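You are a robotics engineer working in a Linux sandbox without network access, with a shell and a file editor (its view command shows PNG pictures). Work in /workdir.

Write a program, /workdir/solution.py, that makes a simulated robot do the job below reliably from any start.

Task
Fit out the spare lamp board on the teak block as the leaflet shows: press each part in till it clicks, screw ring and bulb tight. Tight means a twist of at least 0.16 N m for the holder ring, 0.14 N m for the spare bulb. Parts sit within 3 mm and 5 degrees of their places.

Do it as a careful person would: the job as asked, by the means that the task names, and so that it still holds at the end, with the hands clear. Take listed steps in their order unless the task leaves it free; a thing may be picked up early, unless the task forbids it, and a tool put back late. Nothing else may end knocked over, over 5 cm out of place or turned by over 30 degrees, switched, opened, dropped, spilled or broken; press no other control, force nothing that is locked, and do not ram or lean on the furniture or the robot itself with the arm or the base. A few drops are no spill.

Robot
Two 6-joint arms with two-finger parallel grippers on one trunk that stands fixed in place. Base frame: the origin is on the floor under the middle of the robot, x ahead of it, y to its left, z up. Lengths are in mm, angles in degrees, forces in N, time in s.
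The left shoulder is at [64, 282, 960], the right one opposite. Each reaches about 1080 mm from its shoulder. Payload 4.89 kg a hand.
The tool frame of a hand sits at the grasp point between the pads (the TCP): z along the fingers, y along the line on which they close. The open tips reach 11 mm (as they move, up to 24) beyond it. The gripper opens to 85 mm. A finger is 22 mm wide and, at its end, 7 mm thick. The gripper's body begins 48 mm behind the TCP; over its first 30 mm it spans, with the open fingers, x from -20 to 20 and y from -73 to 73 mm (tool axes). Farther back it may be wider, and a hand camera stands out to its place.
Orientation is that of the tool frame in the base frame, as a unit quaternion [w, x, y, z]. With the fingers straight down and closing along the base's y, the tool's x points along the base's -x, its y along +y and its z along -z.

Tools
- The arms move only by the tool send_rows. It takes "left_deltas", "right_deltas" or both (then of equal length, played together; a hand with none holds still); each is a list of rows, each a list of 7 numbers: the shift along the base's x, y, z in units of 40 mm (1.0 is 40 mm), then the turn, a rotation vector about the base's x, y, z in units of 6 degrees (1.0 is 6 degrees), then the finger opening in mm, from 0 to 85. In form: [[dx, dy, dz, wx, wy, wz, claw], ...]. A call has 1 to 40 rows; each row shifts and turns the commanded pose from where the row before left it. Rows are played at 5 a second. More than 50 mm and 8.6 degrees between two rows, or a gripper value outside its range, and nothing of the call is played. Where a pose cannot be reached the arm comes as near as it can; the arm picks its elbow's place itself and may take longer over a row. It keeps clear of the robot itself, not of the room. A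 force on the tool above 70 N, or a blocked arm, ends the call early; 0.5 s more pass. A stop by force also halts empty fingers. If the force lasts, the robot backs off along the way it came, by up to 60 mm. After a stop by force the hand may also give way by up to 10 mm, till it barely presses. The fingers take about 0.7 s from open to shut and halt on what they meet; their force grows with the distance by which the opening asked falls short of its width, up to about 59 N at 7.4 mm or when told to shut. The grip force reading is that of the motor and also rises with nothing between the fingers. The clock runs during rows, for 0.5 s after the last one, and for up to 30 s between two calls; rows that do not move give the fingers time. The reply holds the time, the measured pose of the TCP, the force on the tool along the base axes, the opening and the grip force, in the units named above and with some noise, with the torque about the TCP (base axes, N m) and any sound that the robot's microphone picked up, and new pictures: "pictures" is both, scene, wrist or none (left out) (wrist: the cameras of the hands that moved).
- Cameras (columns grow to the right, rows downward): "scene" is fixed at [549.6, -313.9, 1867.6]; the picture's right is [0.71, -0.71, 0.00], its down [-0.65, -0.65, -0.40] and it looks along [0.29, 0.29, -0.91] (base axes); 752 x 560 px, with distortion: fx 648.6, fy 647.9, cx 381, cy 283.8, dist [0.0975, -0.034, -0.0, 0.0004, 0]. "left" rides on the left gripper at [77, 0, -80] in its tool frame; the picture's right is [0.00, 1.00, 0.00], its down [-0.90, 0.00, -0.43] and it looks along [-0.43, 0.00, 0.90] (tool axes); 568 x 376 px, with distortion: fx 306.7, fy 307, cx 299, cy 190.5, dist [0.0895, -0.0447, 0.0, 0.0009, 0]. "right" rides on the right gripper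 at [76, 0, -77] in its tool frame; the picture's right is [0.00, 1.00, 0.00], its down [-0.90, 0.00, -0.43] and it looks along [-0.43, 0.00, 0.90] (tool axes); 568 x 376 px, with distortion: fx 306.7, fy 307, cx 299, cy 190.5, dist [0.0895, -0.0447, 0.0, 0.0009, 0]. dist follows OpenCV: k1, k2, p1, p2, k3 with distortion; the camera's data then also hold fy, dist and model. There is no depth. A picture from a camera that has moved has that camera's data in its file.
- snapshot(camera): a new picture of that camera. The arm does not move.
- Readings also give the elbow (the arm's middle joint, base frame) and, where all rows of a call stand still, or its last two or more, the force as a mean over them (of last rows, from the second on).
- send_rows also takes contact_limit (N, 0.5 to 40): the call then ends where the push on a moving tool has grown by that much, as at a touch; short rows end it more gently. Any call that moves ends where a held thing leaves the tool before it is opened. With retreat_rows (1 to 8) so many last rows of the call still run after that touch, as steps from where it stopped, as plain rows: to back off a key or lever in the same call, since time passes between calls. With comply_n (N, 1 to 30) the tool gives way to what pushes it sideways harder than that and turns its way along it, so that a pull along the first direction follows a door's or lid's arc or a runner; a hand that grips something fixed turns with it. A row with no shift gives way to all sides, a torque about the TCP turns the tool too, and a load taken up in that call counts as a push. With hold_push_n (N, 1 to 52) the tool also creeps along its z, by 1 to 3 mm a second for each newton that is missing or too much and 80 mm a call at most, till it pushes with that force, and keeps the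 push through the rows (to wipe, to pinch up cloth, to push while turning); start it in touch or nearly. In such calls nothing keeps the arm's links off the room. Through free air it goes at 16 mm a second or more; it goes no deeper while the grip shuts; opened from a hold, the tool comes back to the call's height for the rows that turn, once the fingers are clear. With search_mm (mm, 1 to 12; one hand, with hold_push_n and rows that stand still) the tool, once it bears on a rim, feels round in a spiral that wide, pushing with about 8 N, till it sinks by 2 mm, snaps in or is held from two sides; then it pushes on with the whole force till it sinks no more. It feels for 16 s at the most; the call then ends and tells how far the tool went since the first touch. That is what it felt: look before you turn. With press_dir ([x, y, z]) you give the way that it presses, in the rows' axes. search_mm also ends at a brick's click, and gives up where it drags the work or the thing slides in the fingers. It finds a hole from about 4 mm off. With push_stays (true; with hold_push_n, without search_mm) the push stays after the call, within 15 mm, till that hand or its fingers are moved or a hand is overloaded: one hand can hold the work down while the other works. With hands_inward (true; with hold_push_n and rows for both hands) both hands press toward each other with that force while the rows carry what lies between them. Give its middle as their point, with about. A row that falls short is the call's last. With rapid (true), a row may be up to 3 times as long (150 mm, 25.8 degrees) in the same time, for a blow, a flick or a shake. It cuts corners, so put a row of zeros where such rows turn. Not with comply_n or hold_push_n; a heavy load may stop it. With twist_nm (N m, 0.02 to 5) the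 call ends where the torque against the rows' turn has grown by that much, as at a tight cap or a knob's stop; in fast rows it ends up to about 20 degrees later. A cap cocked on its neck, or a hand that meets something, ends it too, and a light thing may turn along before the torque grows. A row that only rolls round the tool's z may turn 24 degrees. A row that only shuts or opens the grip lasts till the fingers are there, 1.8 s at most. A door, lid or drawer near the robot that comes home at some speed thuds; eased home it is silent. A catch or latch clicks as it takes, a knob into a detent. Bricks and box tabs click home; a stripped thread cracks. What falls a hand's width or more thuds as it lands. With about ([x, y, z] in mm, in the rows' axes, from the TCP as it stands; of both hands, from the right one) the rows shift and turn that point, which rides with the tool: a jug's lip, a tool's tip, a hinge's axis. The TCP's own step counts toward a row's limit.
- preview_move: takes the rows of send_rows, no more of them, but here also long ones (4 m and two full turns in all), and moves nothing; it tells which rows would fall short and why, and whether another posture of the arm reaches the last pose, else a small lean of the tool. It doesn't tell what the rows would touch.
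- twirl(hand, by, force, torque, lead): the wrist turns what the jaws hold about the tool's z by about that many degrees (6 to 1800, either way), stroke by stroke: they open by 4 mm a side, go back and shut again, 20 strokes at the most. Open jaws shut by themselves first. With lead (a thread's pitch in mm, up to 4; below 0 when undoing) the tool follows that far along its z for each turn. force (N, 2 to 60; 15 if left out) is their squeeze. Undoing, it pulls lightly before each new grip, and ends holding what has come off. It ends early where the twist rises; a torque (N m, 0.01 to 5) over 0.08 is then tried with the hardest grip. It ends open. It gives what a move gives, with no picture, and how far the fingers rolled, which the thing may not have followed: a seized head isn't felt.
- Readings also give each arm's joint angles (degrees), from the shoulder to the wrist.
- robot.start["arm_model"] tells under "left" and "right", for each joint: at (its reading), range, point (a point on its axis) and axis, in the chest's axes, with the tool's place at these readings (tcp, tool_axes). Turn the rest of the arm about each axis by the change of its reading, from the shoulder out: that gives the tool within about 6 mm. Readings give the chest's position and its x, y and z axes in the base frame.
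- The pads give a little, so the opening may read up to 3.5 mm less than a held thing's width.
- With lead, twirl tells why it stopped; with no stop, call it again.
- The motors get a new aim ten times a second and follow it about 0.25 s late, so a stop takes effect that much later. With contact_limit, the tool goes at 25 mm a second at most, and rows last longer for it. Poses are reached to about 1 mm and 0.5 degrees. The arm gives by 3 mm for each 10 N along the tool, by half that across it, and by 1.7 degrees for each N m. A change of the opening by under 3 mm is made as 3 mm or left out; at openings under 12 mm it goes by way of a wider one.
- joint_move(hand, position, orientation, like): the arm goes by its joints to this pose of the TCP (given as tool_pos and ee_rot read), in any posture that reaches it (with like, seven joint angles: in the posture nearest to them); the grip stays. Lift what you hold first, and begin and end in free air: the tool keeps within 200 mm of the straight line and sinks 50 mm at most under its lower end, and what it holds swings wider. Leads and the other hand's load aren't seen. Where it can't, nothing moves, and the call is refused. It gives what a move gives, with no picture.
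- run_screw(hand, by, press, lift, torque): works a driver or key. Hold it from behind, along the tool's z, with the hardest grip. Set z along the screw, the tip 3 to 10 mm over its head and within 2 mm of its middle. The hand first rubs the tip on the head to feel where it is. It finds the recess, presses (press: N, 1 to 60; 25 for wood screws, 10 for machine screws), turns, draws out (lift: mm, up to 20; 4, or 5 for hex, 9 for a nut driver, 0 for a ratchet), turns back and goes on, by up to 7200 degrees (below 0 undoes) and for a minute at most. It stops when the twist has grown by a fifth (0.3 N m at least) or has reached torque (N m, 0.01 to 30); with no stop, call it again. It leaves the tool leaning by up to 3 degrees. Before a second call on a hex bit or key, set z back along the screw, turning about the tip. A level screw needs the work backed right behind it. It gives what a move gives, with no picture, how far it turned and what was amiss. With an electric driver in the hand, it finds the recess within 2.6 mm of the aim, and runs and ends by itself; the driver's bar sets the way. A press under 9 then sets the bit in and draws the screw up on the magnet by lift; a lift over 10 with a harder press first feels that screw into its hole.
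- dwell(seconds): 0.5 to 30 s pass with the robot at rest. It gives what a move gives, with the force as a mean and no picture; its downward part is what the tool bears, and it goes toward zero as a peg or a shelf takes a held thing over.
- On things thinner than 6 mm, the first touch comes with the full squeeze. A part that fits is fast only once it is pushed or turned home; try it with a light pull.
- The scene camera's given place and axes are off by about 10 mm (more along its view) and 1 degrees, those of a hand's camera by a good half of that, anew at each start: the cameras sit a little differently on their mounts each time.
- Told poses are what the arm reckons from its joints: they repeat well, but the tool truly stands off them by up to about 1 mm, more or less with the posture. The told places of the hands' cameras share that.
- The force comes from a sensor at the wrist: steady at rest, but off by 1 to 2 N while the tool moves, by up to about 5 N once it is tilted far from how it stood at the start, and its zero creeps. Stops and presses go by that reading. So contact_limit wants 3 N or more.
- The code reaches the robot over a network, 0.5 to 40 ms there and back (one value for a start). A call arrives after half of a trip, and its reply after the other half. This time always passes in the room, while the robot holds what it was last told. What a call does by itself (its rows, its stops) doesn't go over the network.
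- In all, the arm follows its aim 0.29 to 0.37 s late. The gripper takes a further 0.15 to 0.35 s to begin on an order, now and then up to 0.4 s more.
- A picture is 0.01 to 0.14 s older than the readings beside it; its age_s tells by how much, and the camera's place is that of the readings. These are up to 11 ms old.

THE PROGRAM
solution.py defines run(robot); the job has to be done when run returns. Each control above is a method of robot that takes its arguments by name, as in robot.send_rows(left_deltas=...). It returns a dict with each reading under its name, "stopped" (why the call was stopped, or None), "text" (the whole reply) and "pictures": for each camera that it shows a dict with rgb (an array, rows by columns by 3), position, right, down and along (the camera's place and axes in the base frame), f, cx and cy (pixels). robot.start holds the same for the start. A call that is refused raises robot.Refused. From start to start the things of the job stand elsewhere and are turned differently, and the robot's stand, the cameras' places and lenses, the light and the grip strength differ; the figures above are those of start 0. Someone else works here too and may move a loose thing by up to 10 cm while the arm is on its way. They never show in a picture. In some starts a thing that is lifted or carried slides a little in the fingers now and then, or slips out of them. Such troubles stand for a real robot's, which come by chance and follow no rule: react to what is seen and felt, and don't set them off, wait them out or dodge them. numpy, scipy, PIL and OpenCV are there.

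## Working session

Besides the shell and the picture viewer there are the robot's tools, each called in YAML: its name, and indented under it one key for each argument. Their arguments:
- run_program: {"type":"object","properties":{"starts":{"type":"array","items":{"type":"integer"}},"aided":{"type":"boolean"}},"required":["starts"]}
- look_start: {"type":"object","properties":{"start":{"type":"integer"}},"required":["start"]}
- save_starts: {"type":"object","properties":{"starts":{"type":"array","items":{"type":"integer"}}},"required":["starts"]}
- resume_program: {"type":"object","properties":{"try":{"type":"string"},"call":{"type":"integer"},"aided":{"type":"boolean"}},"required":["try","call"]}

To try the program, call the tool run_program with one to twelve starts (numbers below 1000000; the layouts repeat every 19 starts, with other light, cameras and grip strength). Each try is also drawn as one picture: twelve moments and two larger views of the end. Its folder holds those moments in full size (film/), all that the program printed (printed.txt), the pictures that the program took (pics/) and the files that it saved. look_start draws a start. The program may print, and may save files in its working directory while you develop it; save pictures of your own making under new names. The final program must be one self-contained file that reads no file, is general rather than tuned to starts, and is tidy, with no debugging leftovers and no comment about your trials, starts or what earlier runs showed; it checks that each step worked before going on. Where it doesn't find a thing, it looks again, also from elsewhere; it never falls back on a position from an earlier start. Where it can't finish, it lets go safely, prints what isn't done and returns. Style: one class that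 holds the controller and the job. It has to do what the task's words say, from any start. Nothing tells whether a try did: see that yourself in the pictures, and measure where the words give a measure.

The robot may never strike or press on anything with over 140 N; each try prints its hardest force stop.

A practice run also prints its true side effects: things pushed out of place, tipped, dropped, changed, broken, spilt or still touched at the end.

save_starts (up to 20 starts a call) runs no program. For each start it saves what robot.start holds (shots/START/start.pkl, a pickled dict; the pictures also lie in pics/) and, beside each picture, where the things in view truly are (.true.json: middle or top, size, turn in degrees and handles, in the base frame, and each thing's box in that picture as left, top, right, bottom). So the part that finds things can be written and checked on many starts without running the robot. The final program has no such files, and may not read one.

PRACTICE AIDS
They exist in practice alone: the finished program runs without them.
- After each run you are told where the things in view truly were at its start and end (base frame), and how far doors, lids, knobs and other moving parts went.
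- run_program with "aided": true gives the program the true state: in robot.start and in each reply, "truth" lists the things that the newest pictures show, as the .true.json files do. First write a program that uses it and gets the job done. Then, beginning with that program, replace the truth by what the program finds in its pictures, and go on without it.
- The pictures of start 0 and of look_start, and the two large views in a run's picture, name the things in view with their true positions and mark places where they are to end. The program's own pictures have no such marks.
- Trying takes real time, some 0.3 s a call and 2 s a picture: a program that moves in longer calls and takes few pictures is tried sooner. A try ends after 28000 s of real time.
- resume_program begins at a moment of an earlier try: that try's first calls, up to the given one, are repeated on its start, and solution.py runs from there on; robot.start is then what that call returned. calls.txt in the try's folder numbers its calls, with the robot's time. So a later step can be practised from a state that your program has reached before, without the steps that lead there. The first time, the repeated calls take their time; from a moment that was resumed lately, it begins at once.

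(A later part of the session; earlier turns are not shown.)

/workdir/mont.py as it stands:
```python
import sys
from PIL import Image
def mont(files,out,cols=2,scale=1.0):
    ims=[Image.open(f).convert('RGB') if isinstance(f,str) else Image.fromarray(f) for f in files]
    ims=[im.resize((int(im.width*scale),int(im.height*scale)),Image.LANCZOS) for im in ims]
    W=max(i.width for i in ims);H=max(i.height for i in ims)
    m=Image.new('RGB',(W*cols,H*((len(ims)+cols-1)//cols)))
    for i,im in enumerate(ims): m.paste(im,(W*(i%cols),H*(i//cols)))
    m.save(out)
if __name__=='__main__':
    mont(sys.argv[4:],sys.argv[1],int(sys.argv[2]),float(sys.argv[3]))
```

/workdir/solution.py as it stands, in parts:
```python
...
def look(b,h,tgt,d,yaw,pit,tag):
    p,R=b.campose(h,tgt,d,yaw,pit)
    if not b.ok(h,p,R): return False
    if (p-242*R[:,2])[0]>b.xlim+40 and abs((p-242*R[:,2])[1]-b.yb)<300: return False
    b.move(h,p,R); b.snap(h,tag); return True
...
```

View /workdir/v/a.png

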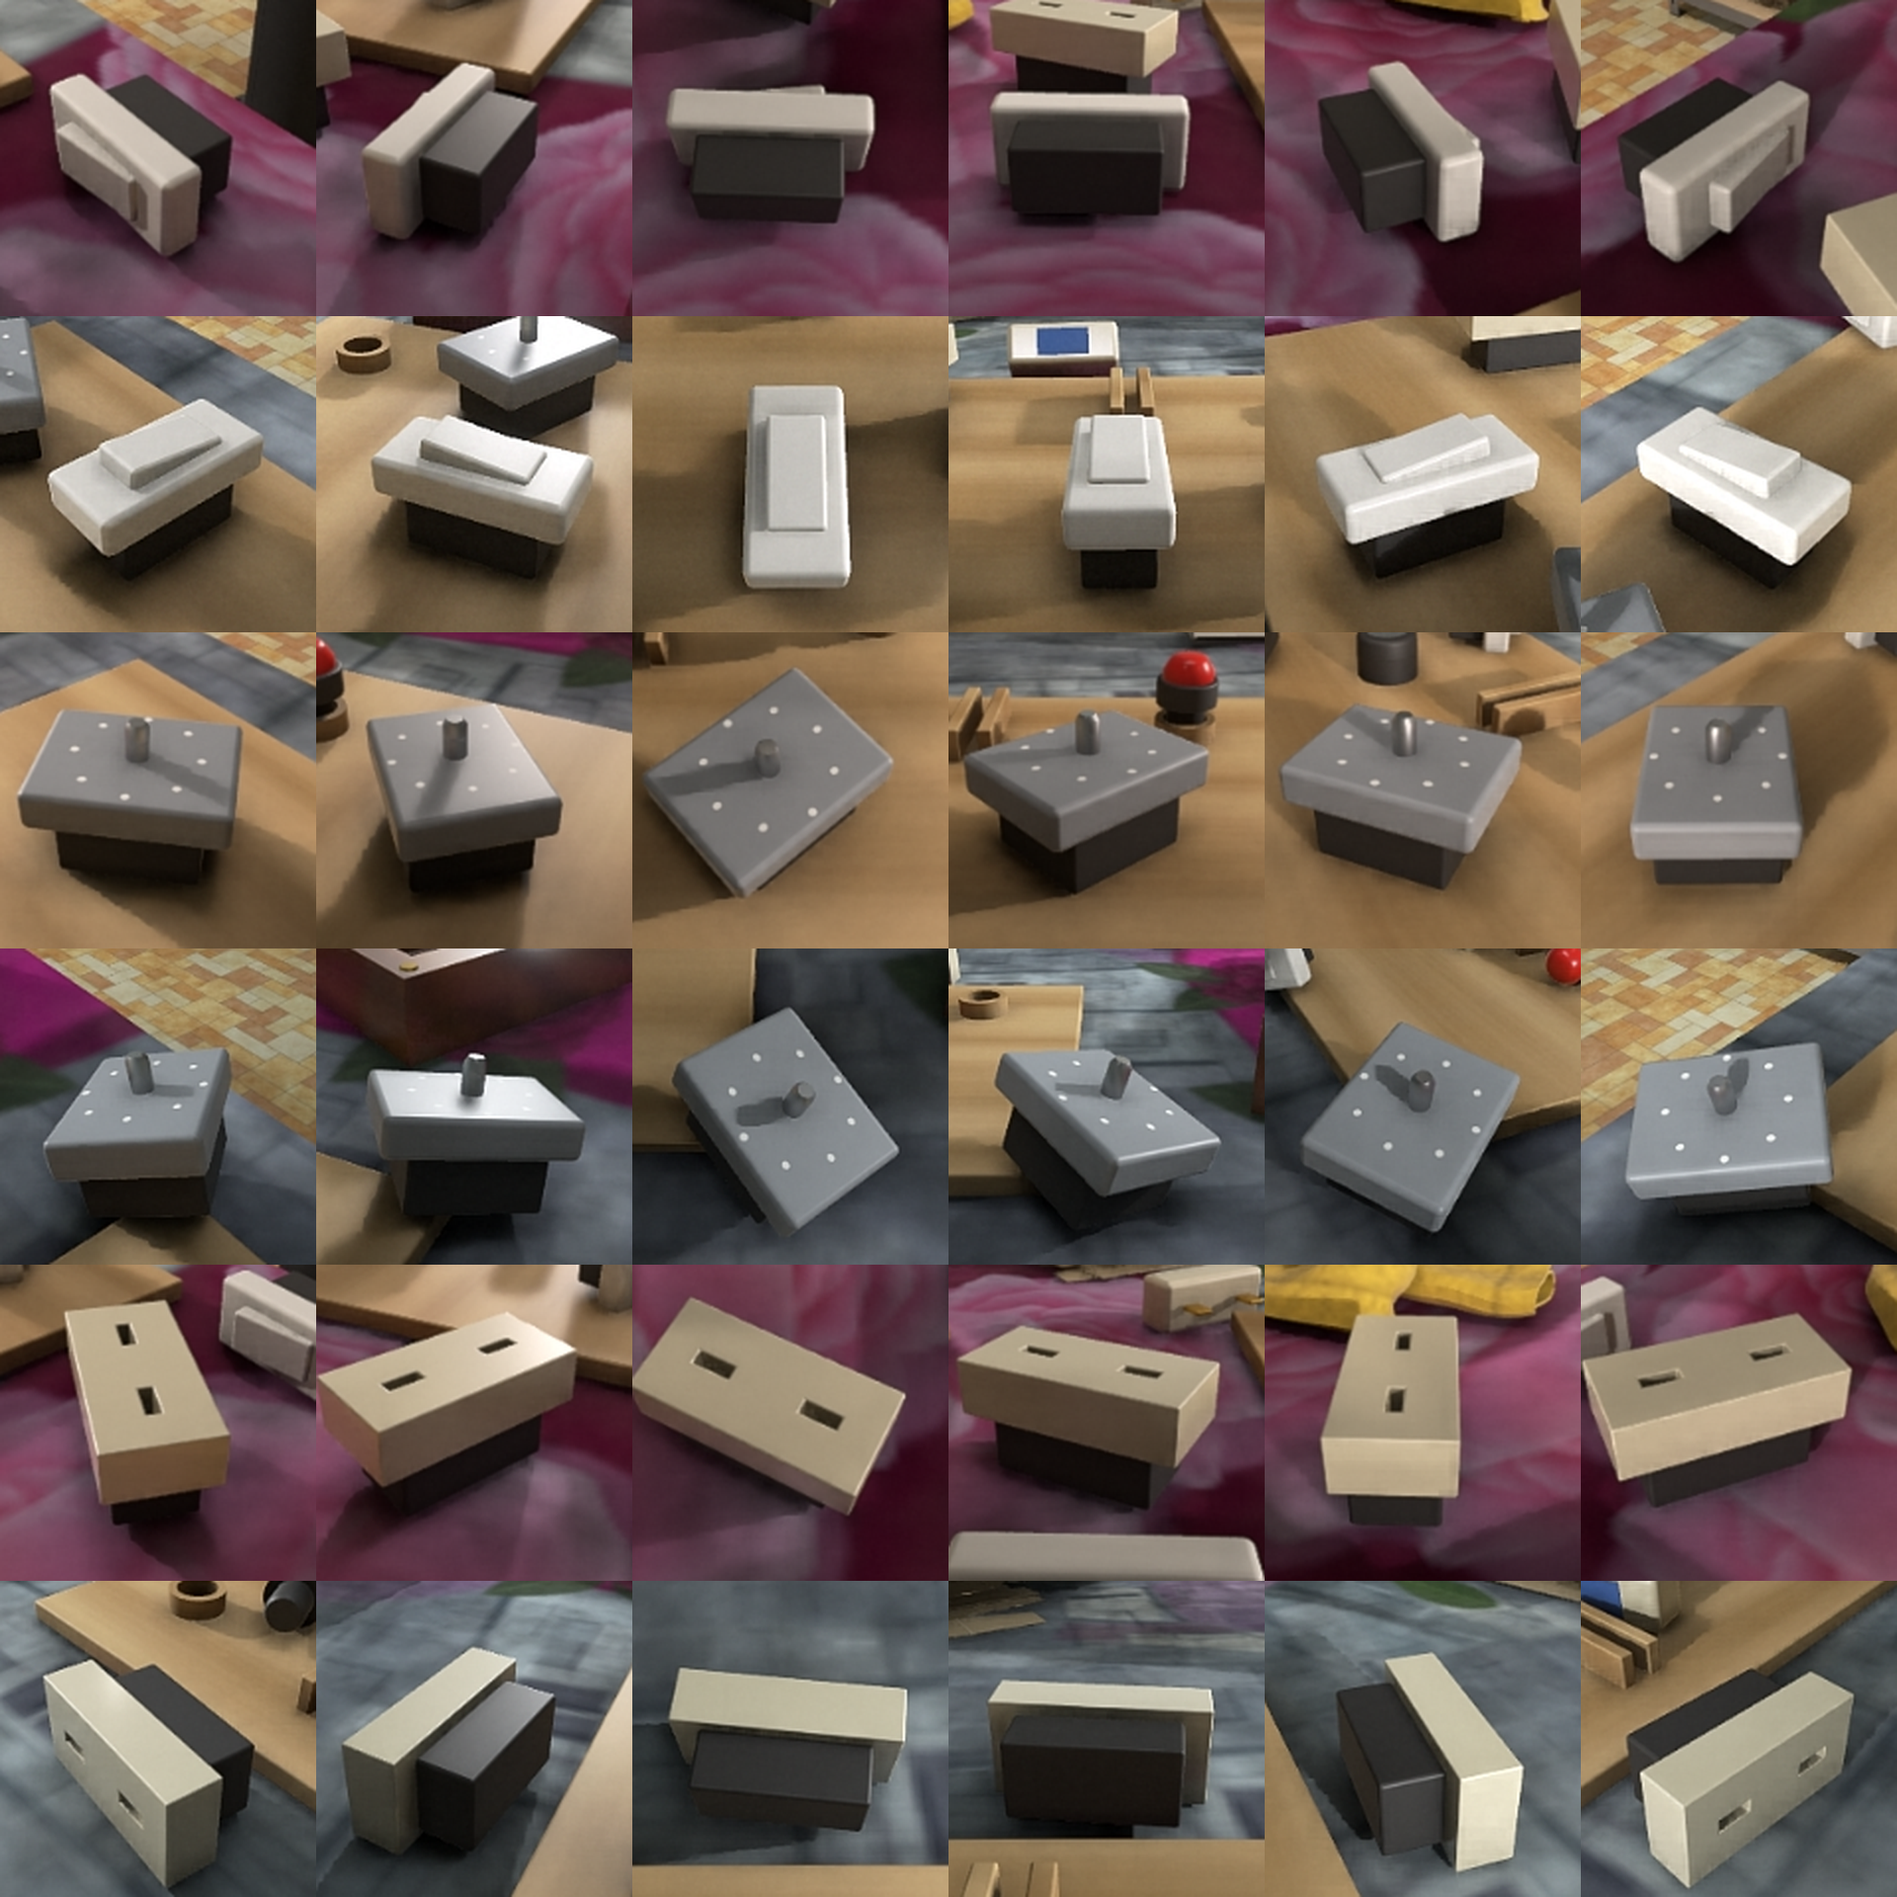

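View /workdir/v/b.png

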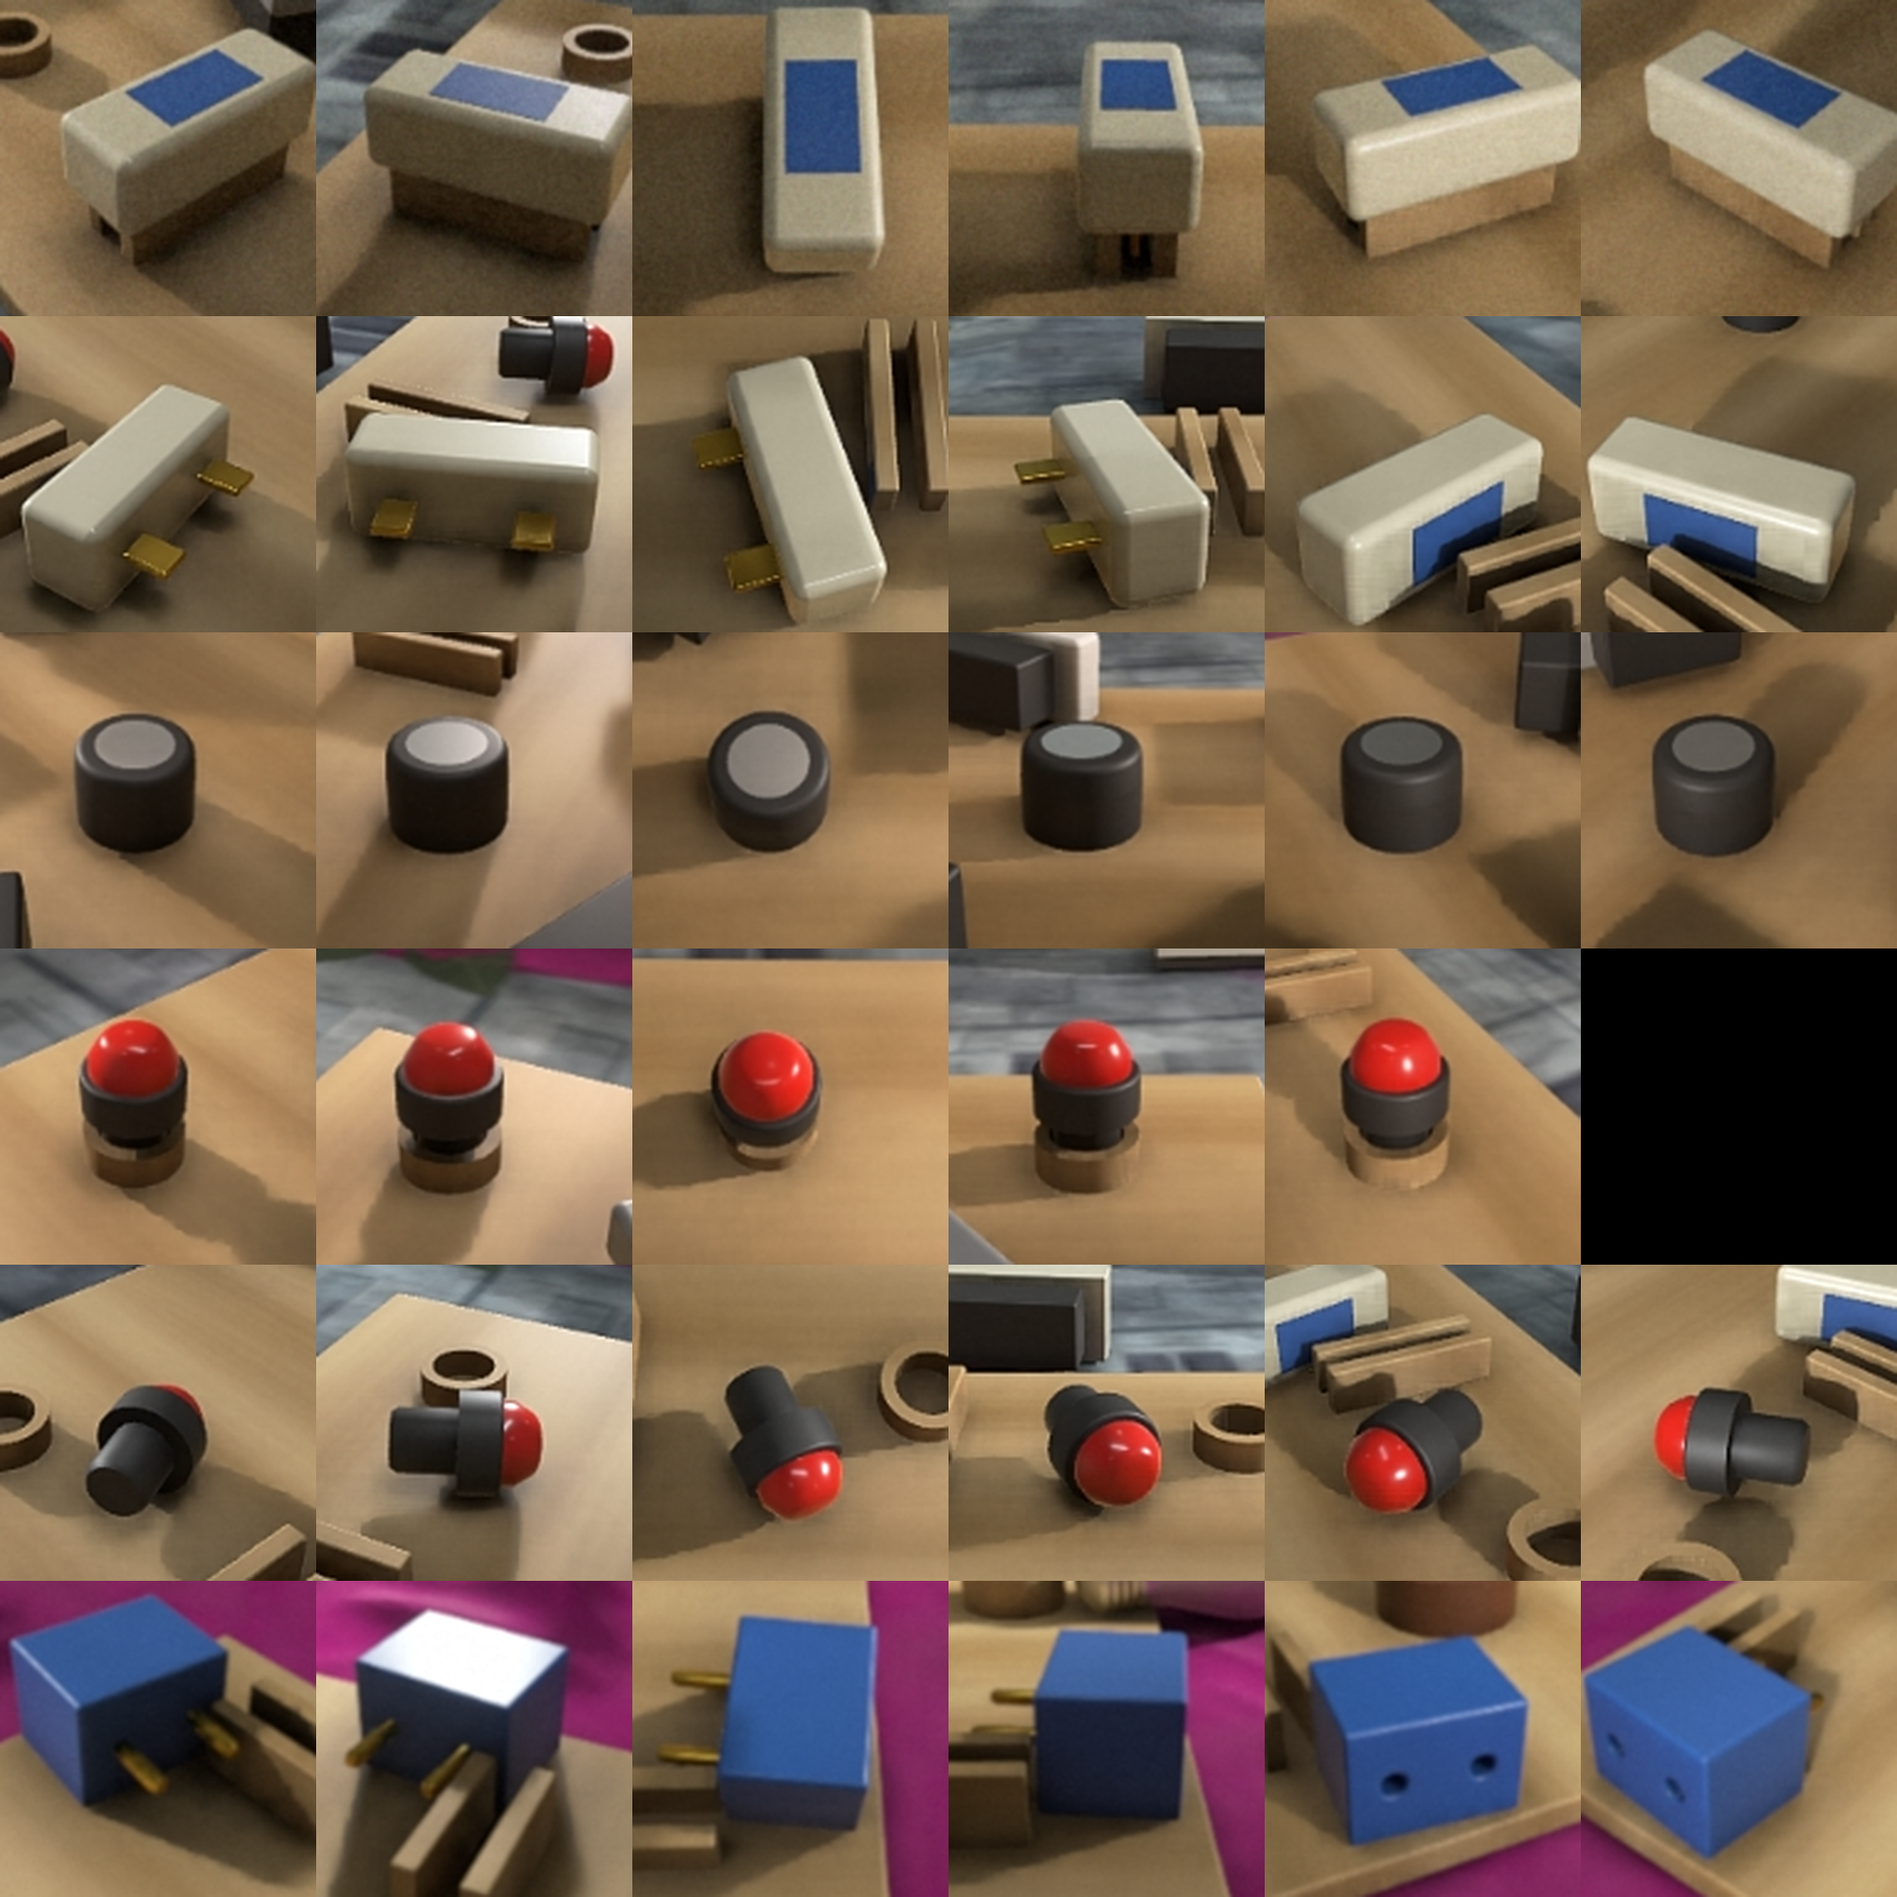

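View /workdir/v/c.png

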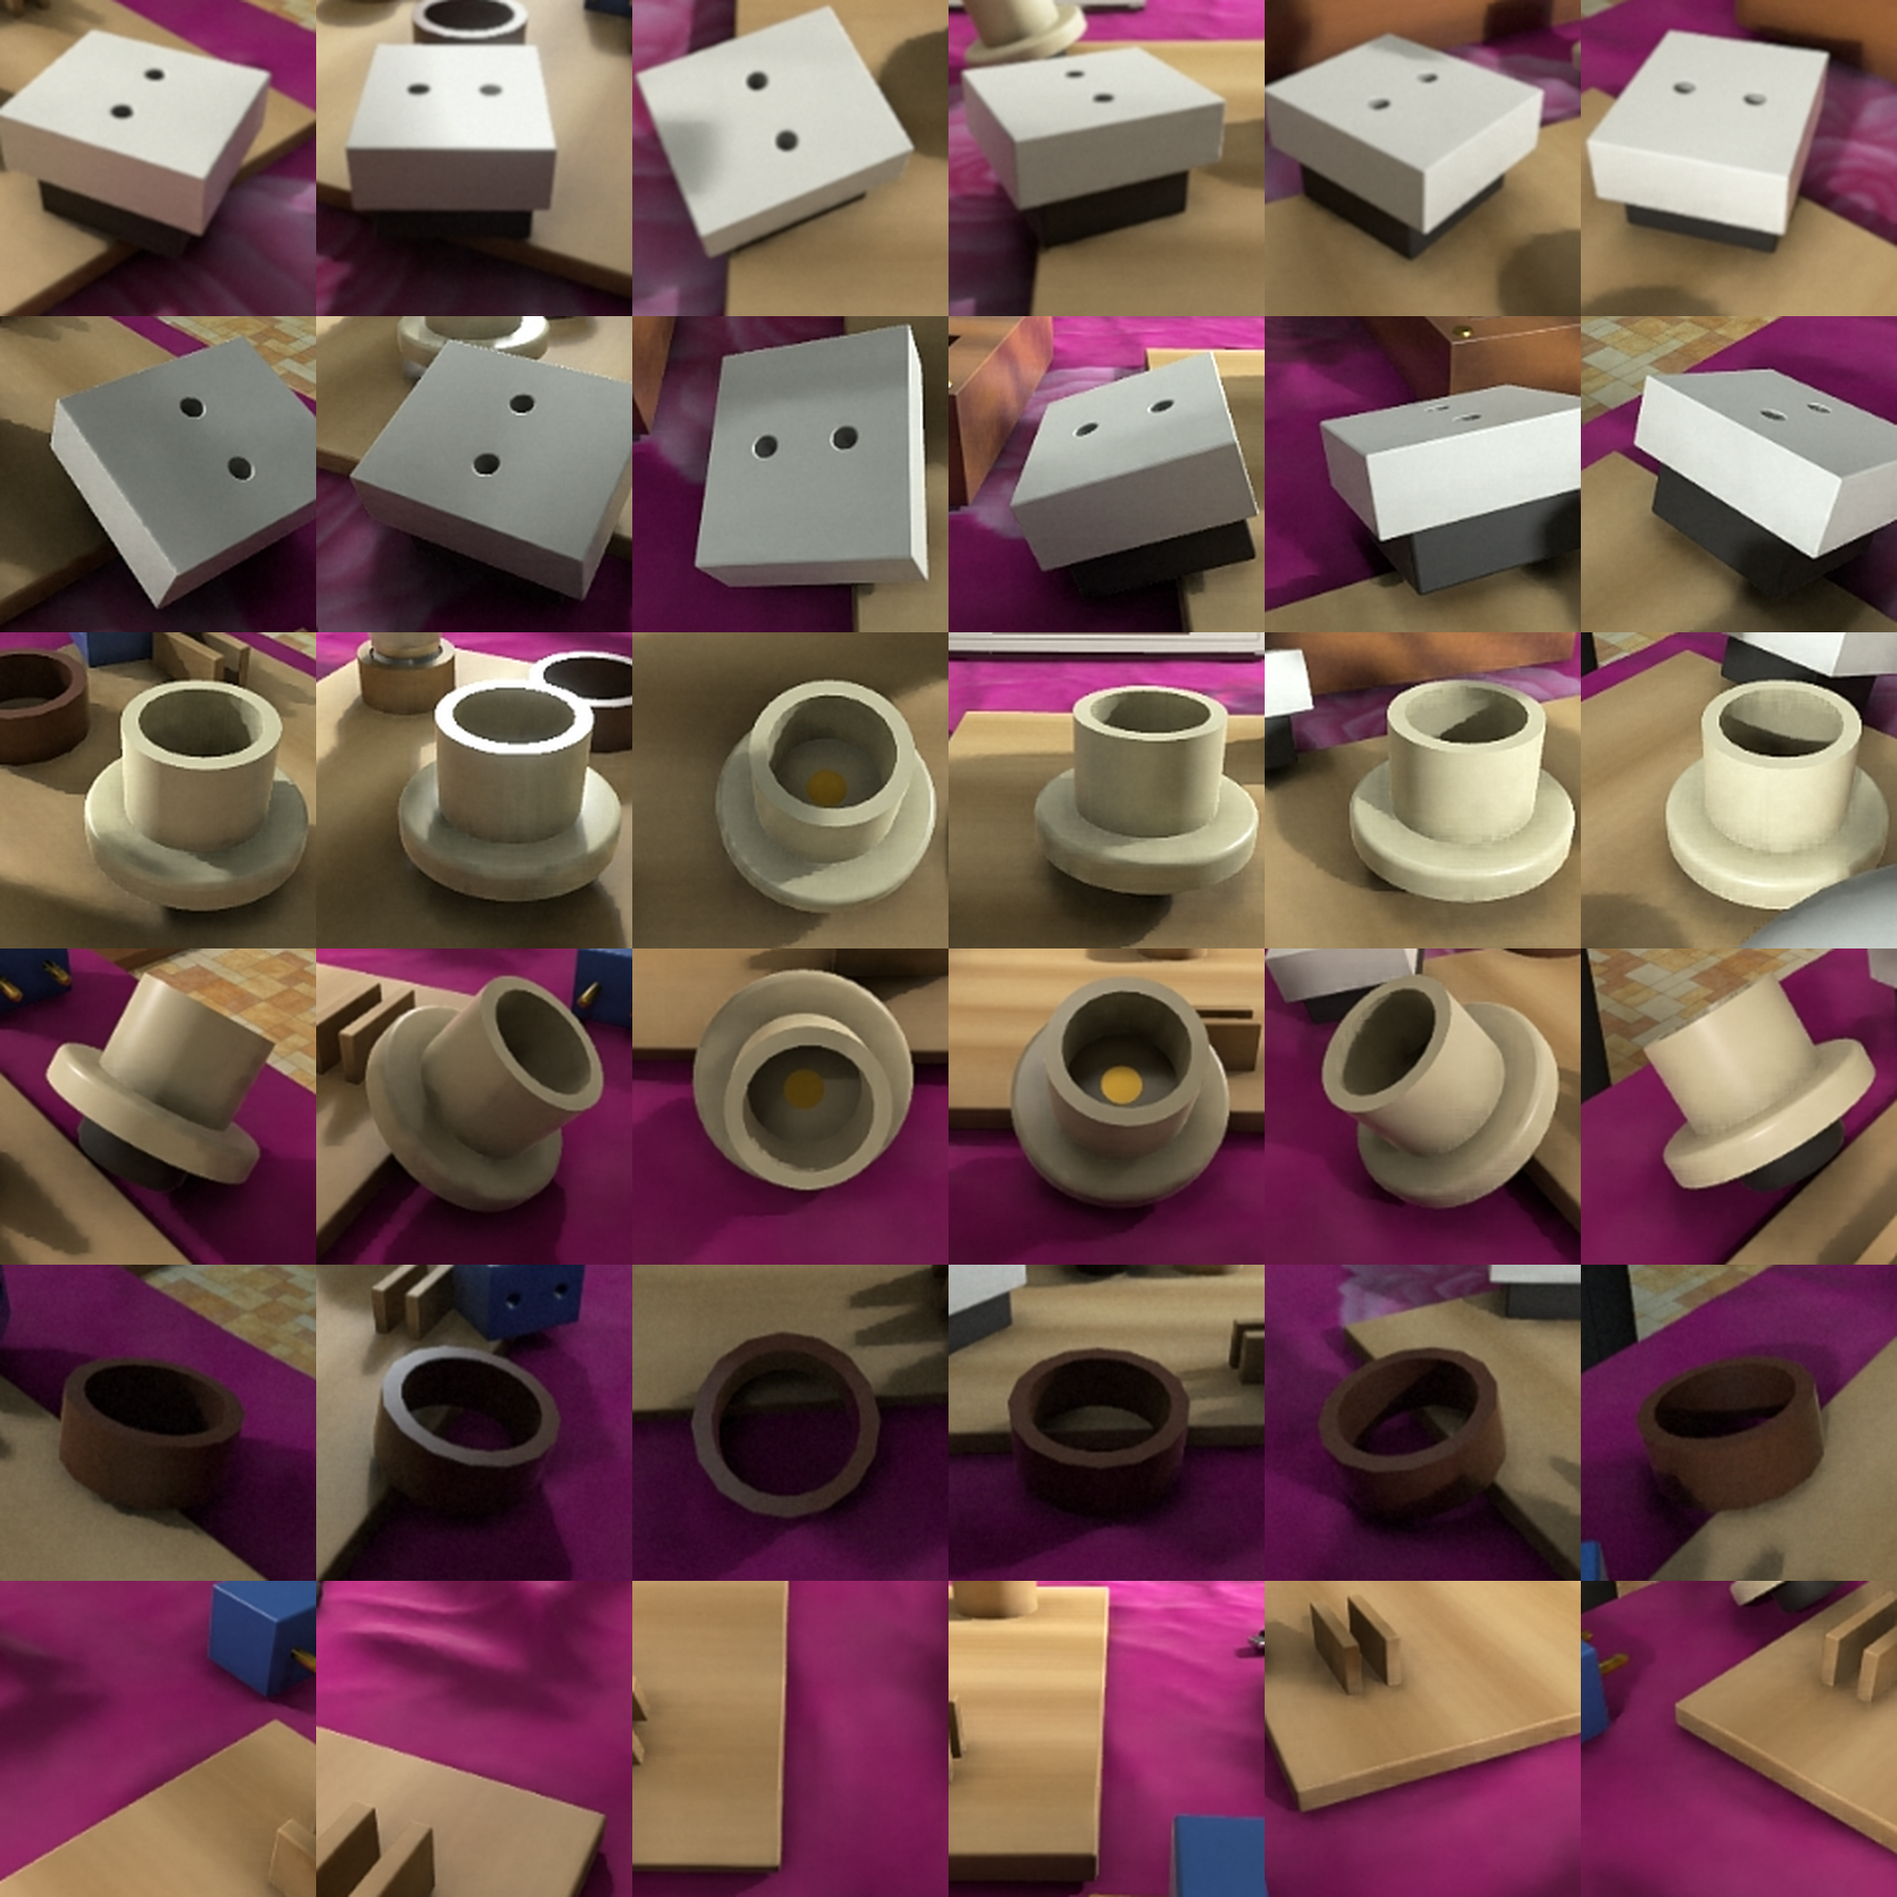

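```bash
cd /workdir
python3 - <<'EOF'
import pickle,numpy as np
from mont import mont
L=pickle.load(open('runs/003_start3/log.pkl','rb'));L0=pickle.load(open('runs/003_start0/log.pkl','rb'))
g=lambda L,t:[np.ascontiguousarray(l['pic']['rgb'][::-1,::-1]) for l in L if l['tag']==t]
f=[l['pic']['rgb'] for l in L0 if l['tag']=='fingers']
mont(g(L,'grip')+[g(L,'spare bulb')[3],g(L0,'spare bulb')[1],g(L,'block')[2]]+[f[0],f[2],f[4]],'v/a.png',3,1.1)
EOF
```

```text
(no output)
```

View /workdir/v/a.png

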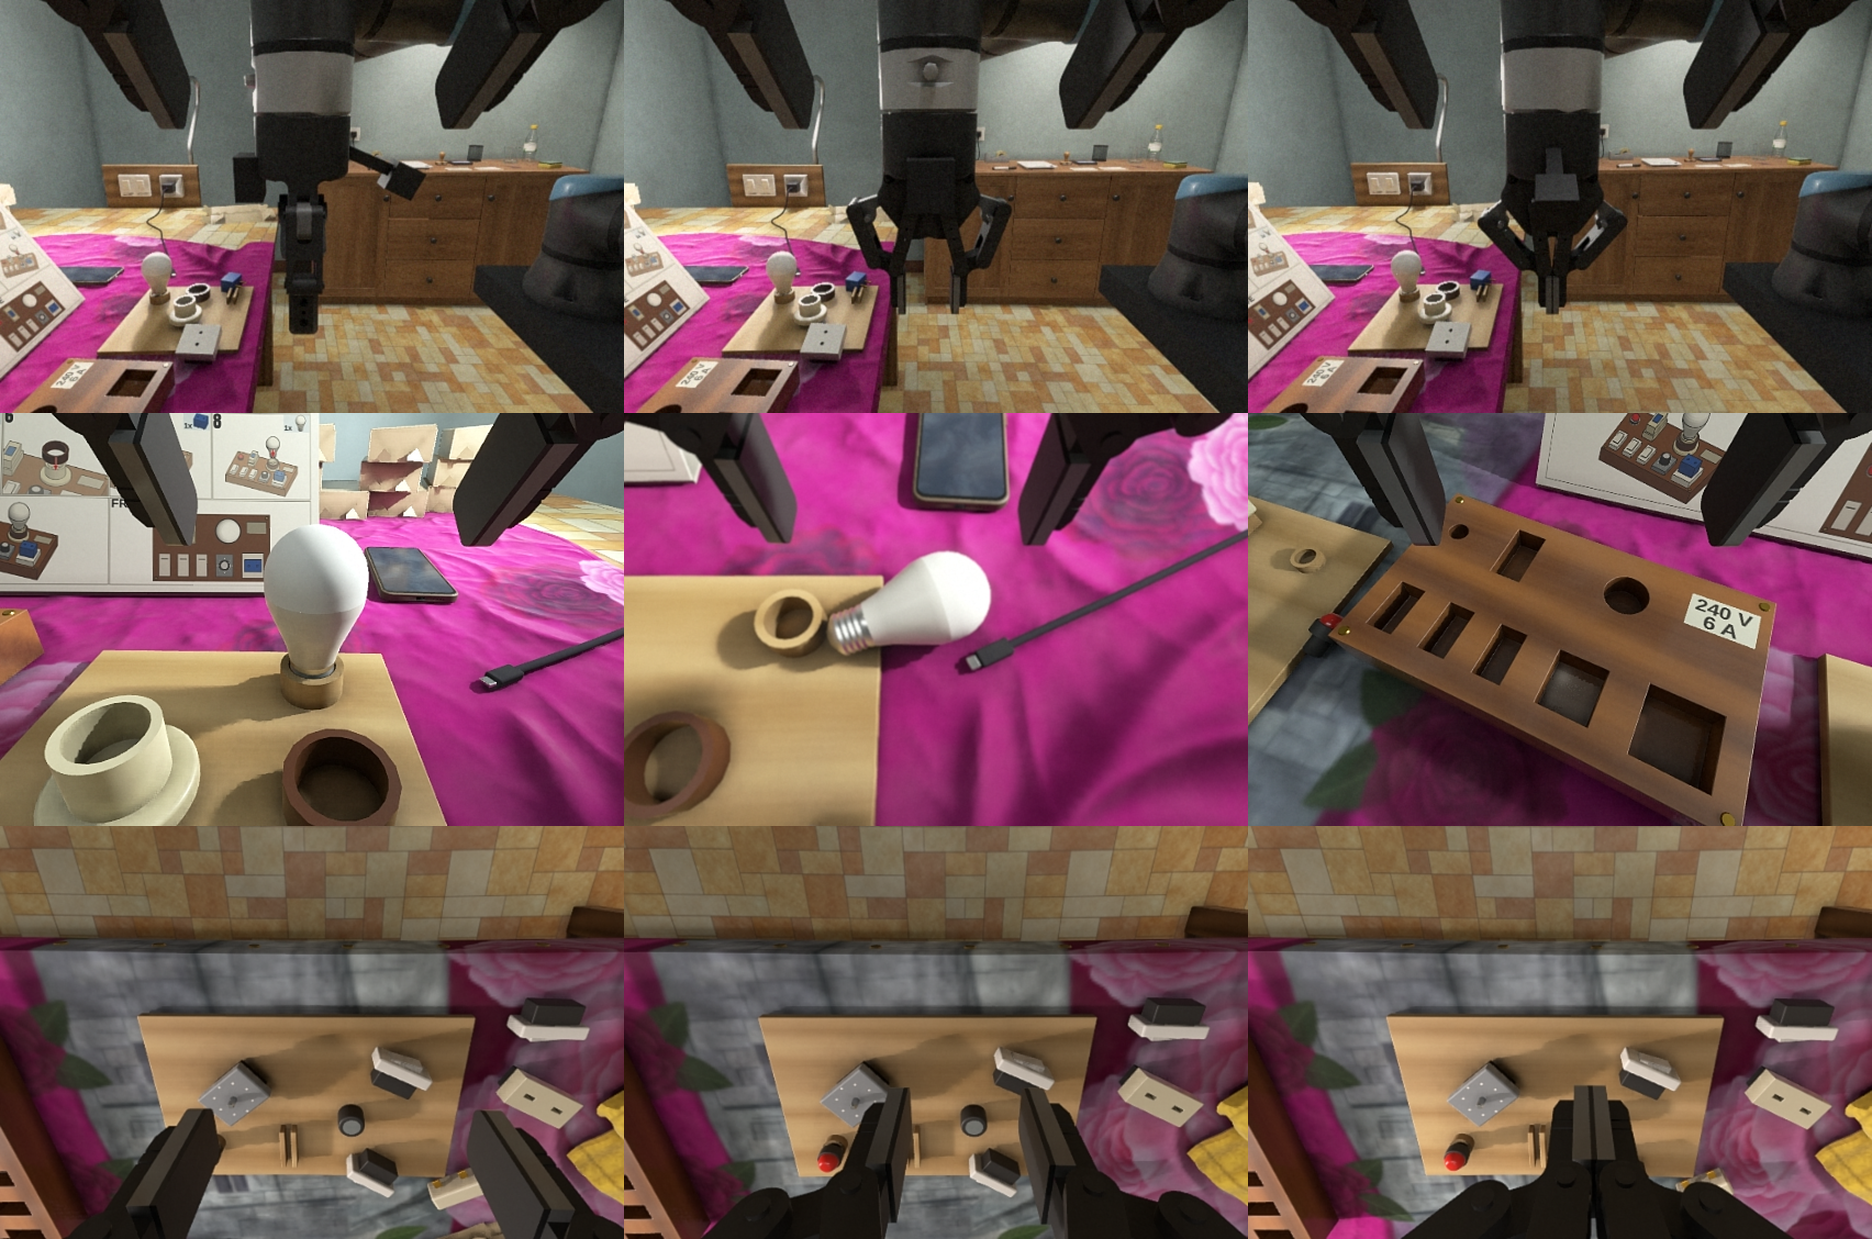

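```bash
cd /workdir; mkdir -p src; cat > src/a_geom.py <<'EOF'
"""Fits out the lamp board: presses eleven parts home and screws on ring and bulb.

Lengths are in mm, angles in degrees, poses are 4 x 4 matrices in the base frame.
"""
from functools import lru_cache
from itertools import combinations, product
from types import SimpleNamespace as Record

import cv2
import numpy as np
from scipy import ndimage
from scipy.optimize import least_squares
from scipy.spatial.transform import Rotation

X, Y, Z = np.eye(3)
HANDS = ("left", "right")
SIDE = {"left": 1, "right": -1}


# ---------------------------------------------------------------- geometry

def norm(v):
    return np.sqrt(np.einsum("...i,...i->...", v, v))


def unit(v):
    v = np.asarray(v, float)
    return v / np.maximum(norm(v), 1e-9)[..., None]


def dot(a, b):
    return np.einsum("...i,...i->...", a, b)


def wrap(angle):
    return (angle + 180) % 360 - 180


def turn(vector):
    """Rotation matrices of rotation vectors in degrees."""
    return Rotation.from_rotvec(np.array(vector, float), degrees=True).as_matrix()


def turn_vector(rotation):
    return Rotation.from_matrix(rotation).as_rotvec(degrees=True)


def angle_between(a, b):
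    return np.degrees(np.arccos(np.clip(dot(unit(a), unit(b)), -1, 1)))


def swing(a, b):
    """The rotation vector of the shortest turn from direction a to direction b."""
    axis = np.cross(a, b)
    if norm(axis) < 1e-9:
        axis = np.cross(a, X if abs(a[0]) < 0.9 else Y)
    return unit(axis) * angle_between(a, b)


def pose(position=(0, 0, 0), rotation=np.eye(3)):
    position = np.asarray(position, float)
    out = np.zeros(np.broadcast_shapes(position.shape[:-1], rotation.shape[:-2]) + (4, 4))
    out[..., :3, :3], out[..., :3, 3], out[..., 3, 3] = rotation, position, 1
    return out


def inverse(frame):
    back = np.swapaxes(frame[..., :3, :3], -1, -2)
    return pose(-(back @ frame[..., :3, 3:])[..., 0], back)


def carry(frame, points):
    """Points given in a frame (or in each of many frames), in its parent's axes."""
    points = np.asarray(points)
    if points.ndim == 1:
        return frame[..., :3, :3] @ points + frame[..., :3, 3]
    return points @ np.swapaxes(frame[..., :3, :3], -1, -2) + frame[..., None, :3, 3]


def shifted(frame, offset):
    return pose(frame[..., :3, 3] + offset, frame[..., :3, :3])


def small_move(six):
    return pose(six[:3], turn(six[3:]))


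def circle(count):
    angles = np.arange(count) * 2 * np.pi / count
    return np.stack([np.cos(angles), np.sin(angles), 0 * angles], -1)


def sphere(count):
    """Evenly spread directions."""
    height = 1 - (2 * np.arange(count) + 1) / count
    angles = np.arange(count) * np.pi * (3 - 5 ** 0.5)
    radius = np.sqrt(1 - height ** 2)
    return np.stack([radius * np.cos(angles), radius * np.sin(angles), height], -1)


def lattice(*axes):
    return np.stack(np.meshgrid(*axes, indexing="ij"), -1).astype(float)
EOF
cat > src/b_cam.py <<'EOF'


# ---------------------------------------------------------------- pictures

def tip_reach(gap):
    """How far the fingertips stand out beyond the TCP at an opening."""
    return np.sqrt(57.2 ** 2 - (np.asarray(gap) / 2 - 4.5) ** 2) - 32.5


def project(view, points):
    """Pixels of points given in the camera's axes."""
    depth = np.maximum(points[..., 2], 5)
    x, y = points[..., 0] / depth, points[..., 1] / depth
    k1, k2, p1, p2 = view.lens
    square = np.minimum(x * x + y * y, 1.6)
    gain = 1 + square * (k1 + k2 * square) + 2 * (p1 * y + p2 * x)
    return np.stack([view.fx * (x * gain + p2 * square) + view.cx,
                     view.fy * (y * gain + p1 * square) + view.cy], -1)


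def pixels_of(view, points):
    return project(view, carry(inverse(view.pose), points))


def rays(view, pixels):
    """Directions, in the camera's axes, in which pixels look."""
    matrix = np.array([[view.fx, 0, view.cx], [0, view.fy, view.cy], [0, 0, 1]])
    flat = cv2.undistortPoints(np.reshape(pixels, (-1, 1, 2)).astype(float), matrix, np.array(view.lens))
    return np.c_[flat[:, 0], np.ones(len(flat))]


def sample(image, pixels, method=cv2.INTER_LINEAR):
    """Values of an image at a list or a table of pixels; zero outside."""
    table = np.asarray(pixels, np.float32)
    if table.ndim == 2:
        return sample(image, table[None], method)[0]
    return cv2.remap(image, table, None, method, borderMode=cv2.BORDER_CONSTANT)


def make_view(picture, hand, gap, mount):
    """A hand camera's picture with its lens, its pose and a mask that leaves out the fingers."""
    told = pose(picture["position"], Rotation.from_matrix(
        np.array([picture["right"], picture["down"], picture["along"]]).T).as_matrix())
    view = Record(rgb=np.asarray(picture["rgb"], np.uint8), hand=hand, told=told, pose=told @ mount,
                  fx=picture["f"], fy=picture.get("fy", picture["f"]), cx=picture["cx"], cy=picture["cy"],
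                  lens=[float(k) for k in picture.get("dist", np.zeros(4))[:4]])
    view.free = np.zeros(view.rgb.shape[:2], np.uint8)
    view.free[3:-3, 3:-3] = 1
    tip, inner = tip_reach(gap), gap / 2
    for side in (1, -1):
        for box in (((-13, 13), (inner - 2, inner + 10), (tip - 40, tip + 2)),
                    ((-13, 13), (inner, inner + 18), (tip - 45, tip - 14)),
                    ((-20, 20), (inner - 2, inner + 30), (tip - 70, tip - 36)),
                    ((-20, 20), (inner, 80), (-70, -34))):
            corners = lattice(*box).reshape(-1, 3) * [1, side, 1]
            outline = project(view, carry(inverse(CAMERA @ mount), corners))
            cv2.fillConvexPoly(view.free, cv2.convexHull(outline.astype(np.int32)), 0)
    return view


CAMERA = pose((77, 0, -80), turn(-25.5 * Y) @ turn(90 * Z))


def texture(image, valid, scale):
    """Local contrast of an image, free of its brightness."""
    def smooth(values, sigma):
        return cv2.GaussianBlur(values * valid, (0, 0), sigma) / (cv2.GaussianBlur(valid, (0, 0), sigma) + 1e-3)
    level = np.log(image.astype(np.float32).mean(-1) + 12)
    detail = smooth(level, 1.0) - smooth(level, scale)
    return detail / np.sqrt(smooth(detail ** 2, 2 * scale) + 1e-4) * valid


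def table_matches(views, table, search):
    """Spots of the table's pattern that two views share: (view, view, ray, ray)."""
    step, half = 1.25, 14
    grid = lattice(np.arange(400, 1150, step), np.arange(-750, 750, step), [table])[:, :, 0]
    flats = []
    for view in views:
        pixels = pixels_of(view, grid)
        valid = sample(view.free, pixels, cv2.INTER_NEAREST)
        inner = cv2.erode(valid, np.ones((2 * half + 1,) * 2, np.uint8))
        flats.append((texture(sample(view.rgb, pixels), valid.astype(np.float32), 5), inner))
    rim = half + search
    spots = lattice(np.arange(rim, grid.shape[0] - rim, 20), np.arange(rim, grid.shape[1] - rim, 20))
    spots = spots.reshape(-1, 2).astype(int)
    matches = []
    for a, b in combinations(range(len(views)), 2):
        pairs = []
        for i, j in spots[(flats[a][1] & flats[b][1])[tuple(spots.T)] > 0]:
            likeness = cv2.matchTemplate(flats[b][0][i - rim:i + rim + 1, j - rim:j + rim + 1],
                                         flats[a][0][i - half:i + half + 1, j - half:j + half + 1],
                                         cv2.TM_CCOEFF_NORMED)
            _, best, _, (v, u) = cv2.minMaxLoc(likeness)
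            if best < 0.7 or min(u, v) < 1 or max(u, v) >= 2 * search:
                continue
            peak = likeness[u - 1:u + 2, v - 1:v + 2]
            mixed = (peak[0, 2] + peak[2, 0] - peak[0, 0] - peak[2, 2]) / 4
            curve = np.array([[2 * best - peak[0, 1] - peak[2, 1], mixed],
                              [mixed, 2 * best - peak[1, 0] - peak[1, 2]]])
            if np.linalg.eigvalsh(curve)[0] > 0.04:
                fine = np.linalg.solve(curve, [peak[2, 1] - peak[0, 1], peak[1, 2] - peak[1, 0]]) / 2
                pairs.append((grid[i, j], grid[i, j] + step * np.r_[fine + (u, v) - search, 0]))
        if pairs:
            ends = [rays(views[k], pixels_of(views[k], p)) for k, p in zip((a, b), np.swapaxes(pairs, 0, 1))]
            matches += [(a, b, *two) for two in zip(*ends)]
    return [np.array(column) for column in zip(*matches)]


def calibrate(views, table):
    """How one hand's camera sits on its mount, and the table's height, from overlapping views."""
    told = np.array([view.told for view in views])

    def misfit(guess, first, second, ray_a, ray_b):
        frames = told @ small_move(guess[:6])
        spots = []
        for index, ray in ((first, ray_a), (second, ray_b)):
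            eye, way = frames[index, :3, 3], dot(frames[index, :3, :3], ray[:, None])
            spots.append(eye + way * ((guess[6] - eye[:, 2]) / way[:, 2])[:, None])
        return np.r_[(spots[0] - spots[1])[:, :2].ravel(), guess[:3] / 30, guess[3:6] / 3]

    guess = np.r_[np.zeros(6), table]
    for search, scales in ((20, (6, 2, 0.7)), (3, (0.5, 0.25))):
        matches = table_matches(views, guess[6], search)
        for scale in scales:
            fit = least_squares(misfit, guess, loss="cauchy", f_scale=scale, args=matches)
            guess = fit.x
        for view in views:
            view.pose = view.told @ small_move(guess[:6])
    return small_move(guess[:6]), guess[6], fit.fun
EOF
cat > lib.py <<'EOF'
import glob,pickle,time,sys,os,json
for _f in sorted(glob.glob('/workdir/src/*.py')): exec(compile(open(_f).read(),_f,'exec'))
from mont import mont
np.set_printoptions(precision=2,suppress=True,linewidth=160)
def six(T): return np.r_[T[:3,3],turn_vector(T[:3,:3])]
def load(run):
    L=pickle.load(open(f'/workdir/runs/{run}/log.pkl','rb')); V=[]
    for l in L:
        h=l['cam']; v=make_view(l['pic'],h,l['read'][h+'_finger_gap'],np.eye(4)); v.tag=l['tag']; v.truth=l['truth']; v.read=l['read']; v.pic=l['pic']; V.append(v)
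    return V
EOF
cat > t_cal.py <<'EOF'
from lib import *
out={}
for st in (0,3,6,10):
    V=load(f'003_start{st}')
    for h in HANDS:
        for tags in (('survey',),('survey','block'),None):
            vs=[v for v in V if v.hand==h and (v.tag in tags if tags else v.tag not in('grip','fingers'))][:28]
            for v in vs: v.pose=v.told
            t=time.time(); m,z,r=calibrate(vs,760.)
            print(st,h,len(vs),six(m),round(z,2),len(r)//2,np.median(abs(r)).round(3),round(time.time()-t,1))
        out[st,h]=(m,z)
pickle.dump(out,open('cal003.pkl','wb'))
EOF
python3 t_cal.py
```

```text
0 left 7 [-3.48 -1.24  0.25  0.06 -0.41 -0.12] 757.61 307 0.219 2.1
0 left 10 [-3.68 -1.44 -0.2  -0.   -0.38 -0.13] 758.11 399 0.225 2.7
0 left 28 [-3.84 -1.42 -0.1   0.01 -0.36 -0.14] 757.97 1089 0.329 12.2
0 right 7 [ -3.6   -3.62 -16.34  -0.14  -0.36  -0.35] 759.56 170 0.297 2.0
0 right 10 [ -3.3   -4.69 -15.87  -0.31  -0.4   -0.36] 796.47 391 0.28 2.8
0 right 28 [ -3.62  -4.14 -16.77  -0.22  -0.35  -0.38] 759.78 940 0.362 13.3
3 left 7 [ 6.8  -1.32 -2.62  0.31 -0.04 -0.25] 758.23 229 0.291 1.9
3 left 9 [ 6.36 -1.3  -2.35  0.33  0.05 -0.24] 757.82 258 0.279 2.5
3 left 15 [ 6.61 -1.85 -1.09  0.29  0.03 -0.18] 756.27 527 0.362 4.9
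3 right 7 [ 9.67 -0.89  4.55 -0.41  0.07 -0.62] 757.73 199 0.228 1.9
3 right 10 [ 9.44 -0.68  4.25 -0.39  0.11 -0.59] 757.99 407 0.238 3.3
3 right 28 [ 9.51 -0.39  3.79 -0.37  0.11 -0.59] 758.5 1008 0.341 13.7
6 left 7 [-0.54  4.25 -4.94 -0.35 -0.31  0.05] 758.83 425 0.201 1.8
6 left 10 [-0.67  4.33 -5.06 -0.34 -0.28  0.01] 758.96 619 0.228 2.9
6 left 28 [-1.09  4.42 -4.62 -0.29 -0.22 -0.06] 758.34 2493 0.303 12.8
6 right 7 [-1.53  1.45 -3.98  0.04 -0.11  0.05] 793.15 164 0.343 1.8
6 right 10 [-1.58  2.95 -6.54  0.16 -0.08  0.16] 759.48 428 0.256 3.6
6 right 16 [-1.63  2.86 -6.59  0.15 -0.07  0.16] 759.42 478 0.266 5.7
10 left 7 [0.22 5.19 5.52 0.28 0.49 0.23] 762.45 177 0.505 1.8
10 left 10 [-11.05   3.2    0.39  -0.33   1.74   0.56] 791.22 183 0.754 2.8
10 left 20 [-0.24  5.37  1.98  0.22  0.79  0.31] 757.9 1009 0.37 7.3
10 right 7 [ 1.4  -3.79  4.59  0.25  0.57 -0.46] 758.66 170 0.301 1.9
10 right 10 [ 1.25 -3.89  4.36  0.21  0.61 -0.44] 758.88 289 0.316 3.0
10 right 22 [ 1.93 -3.53  3.88  0.25  0.51 -0.45] 759.54 403 0.41 8.6
```

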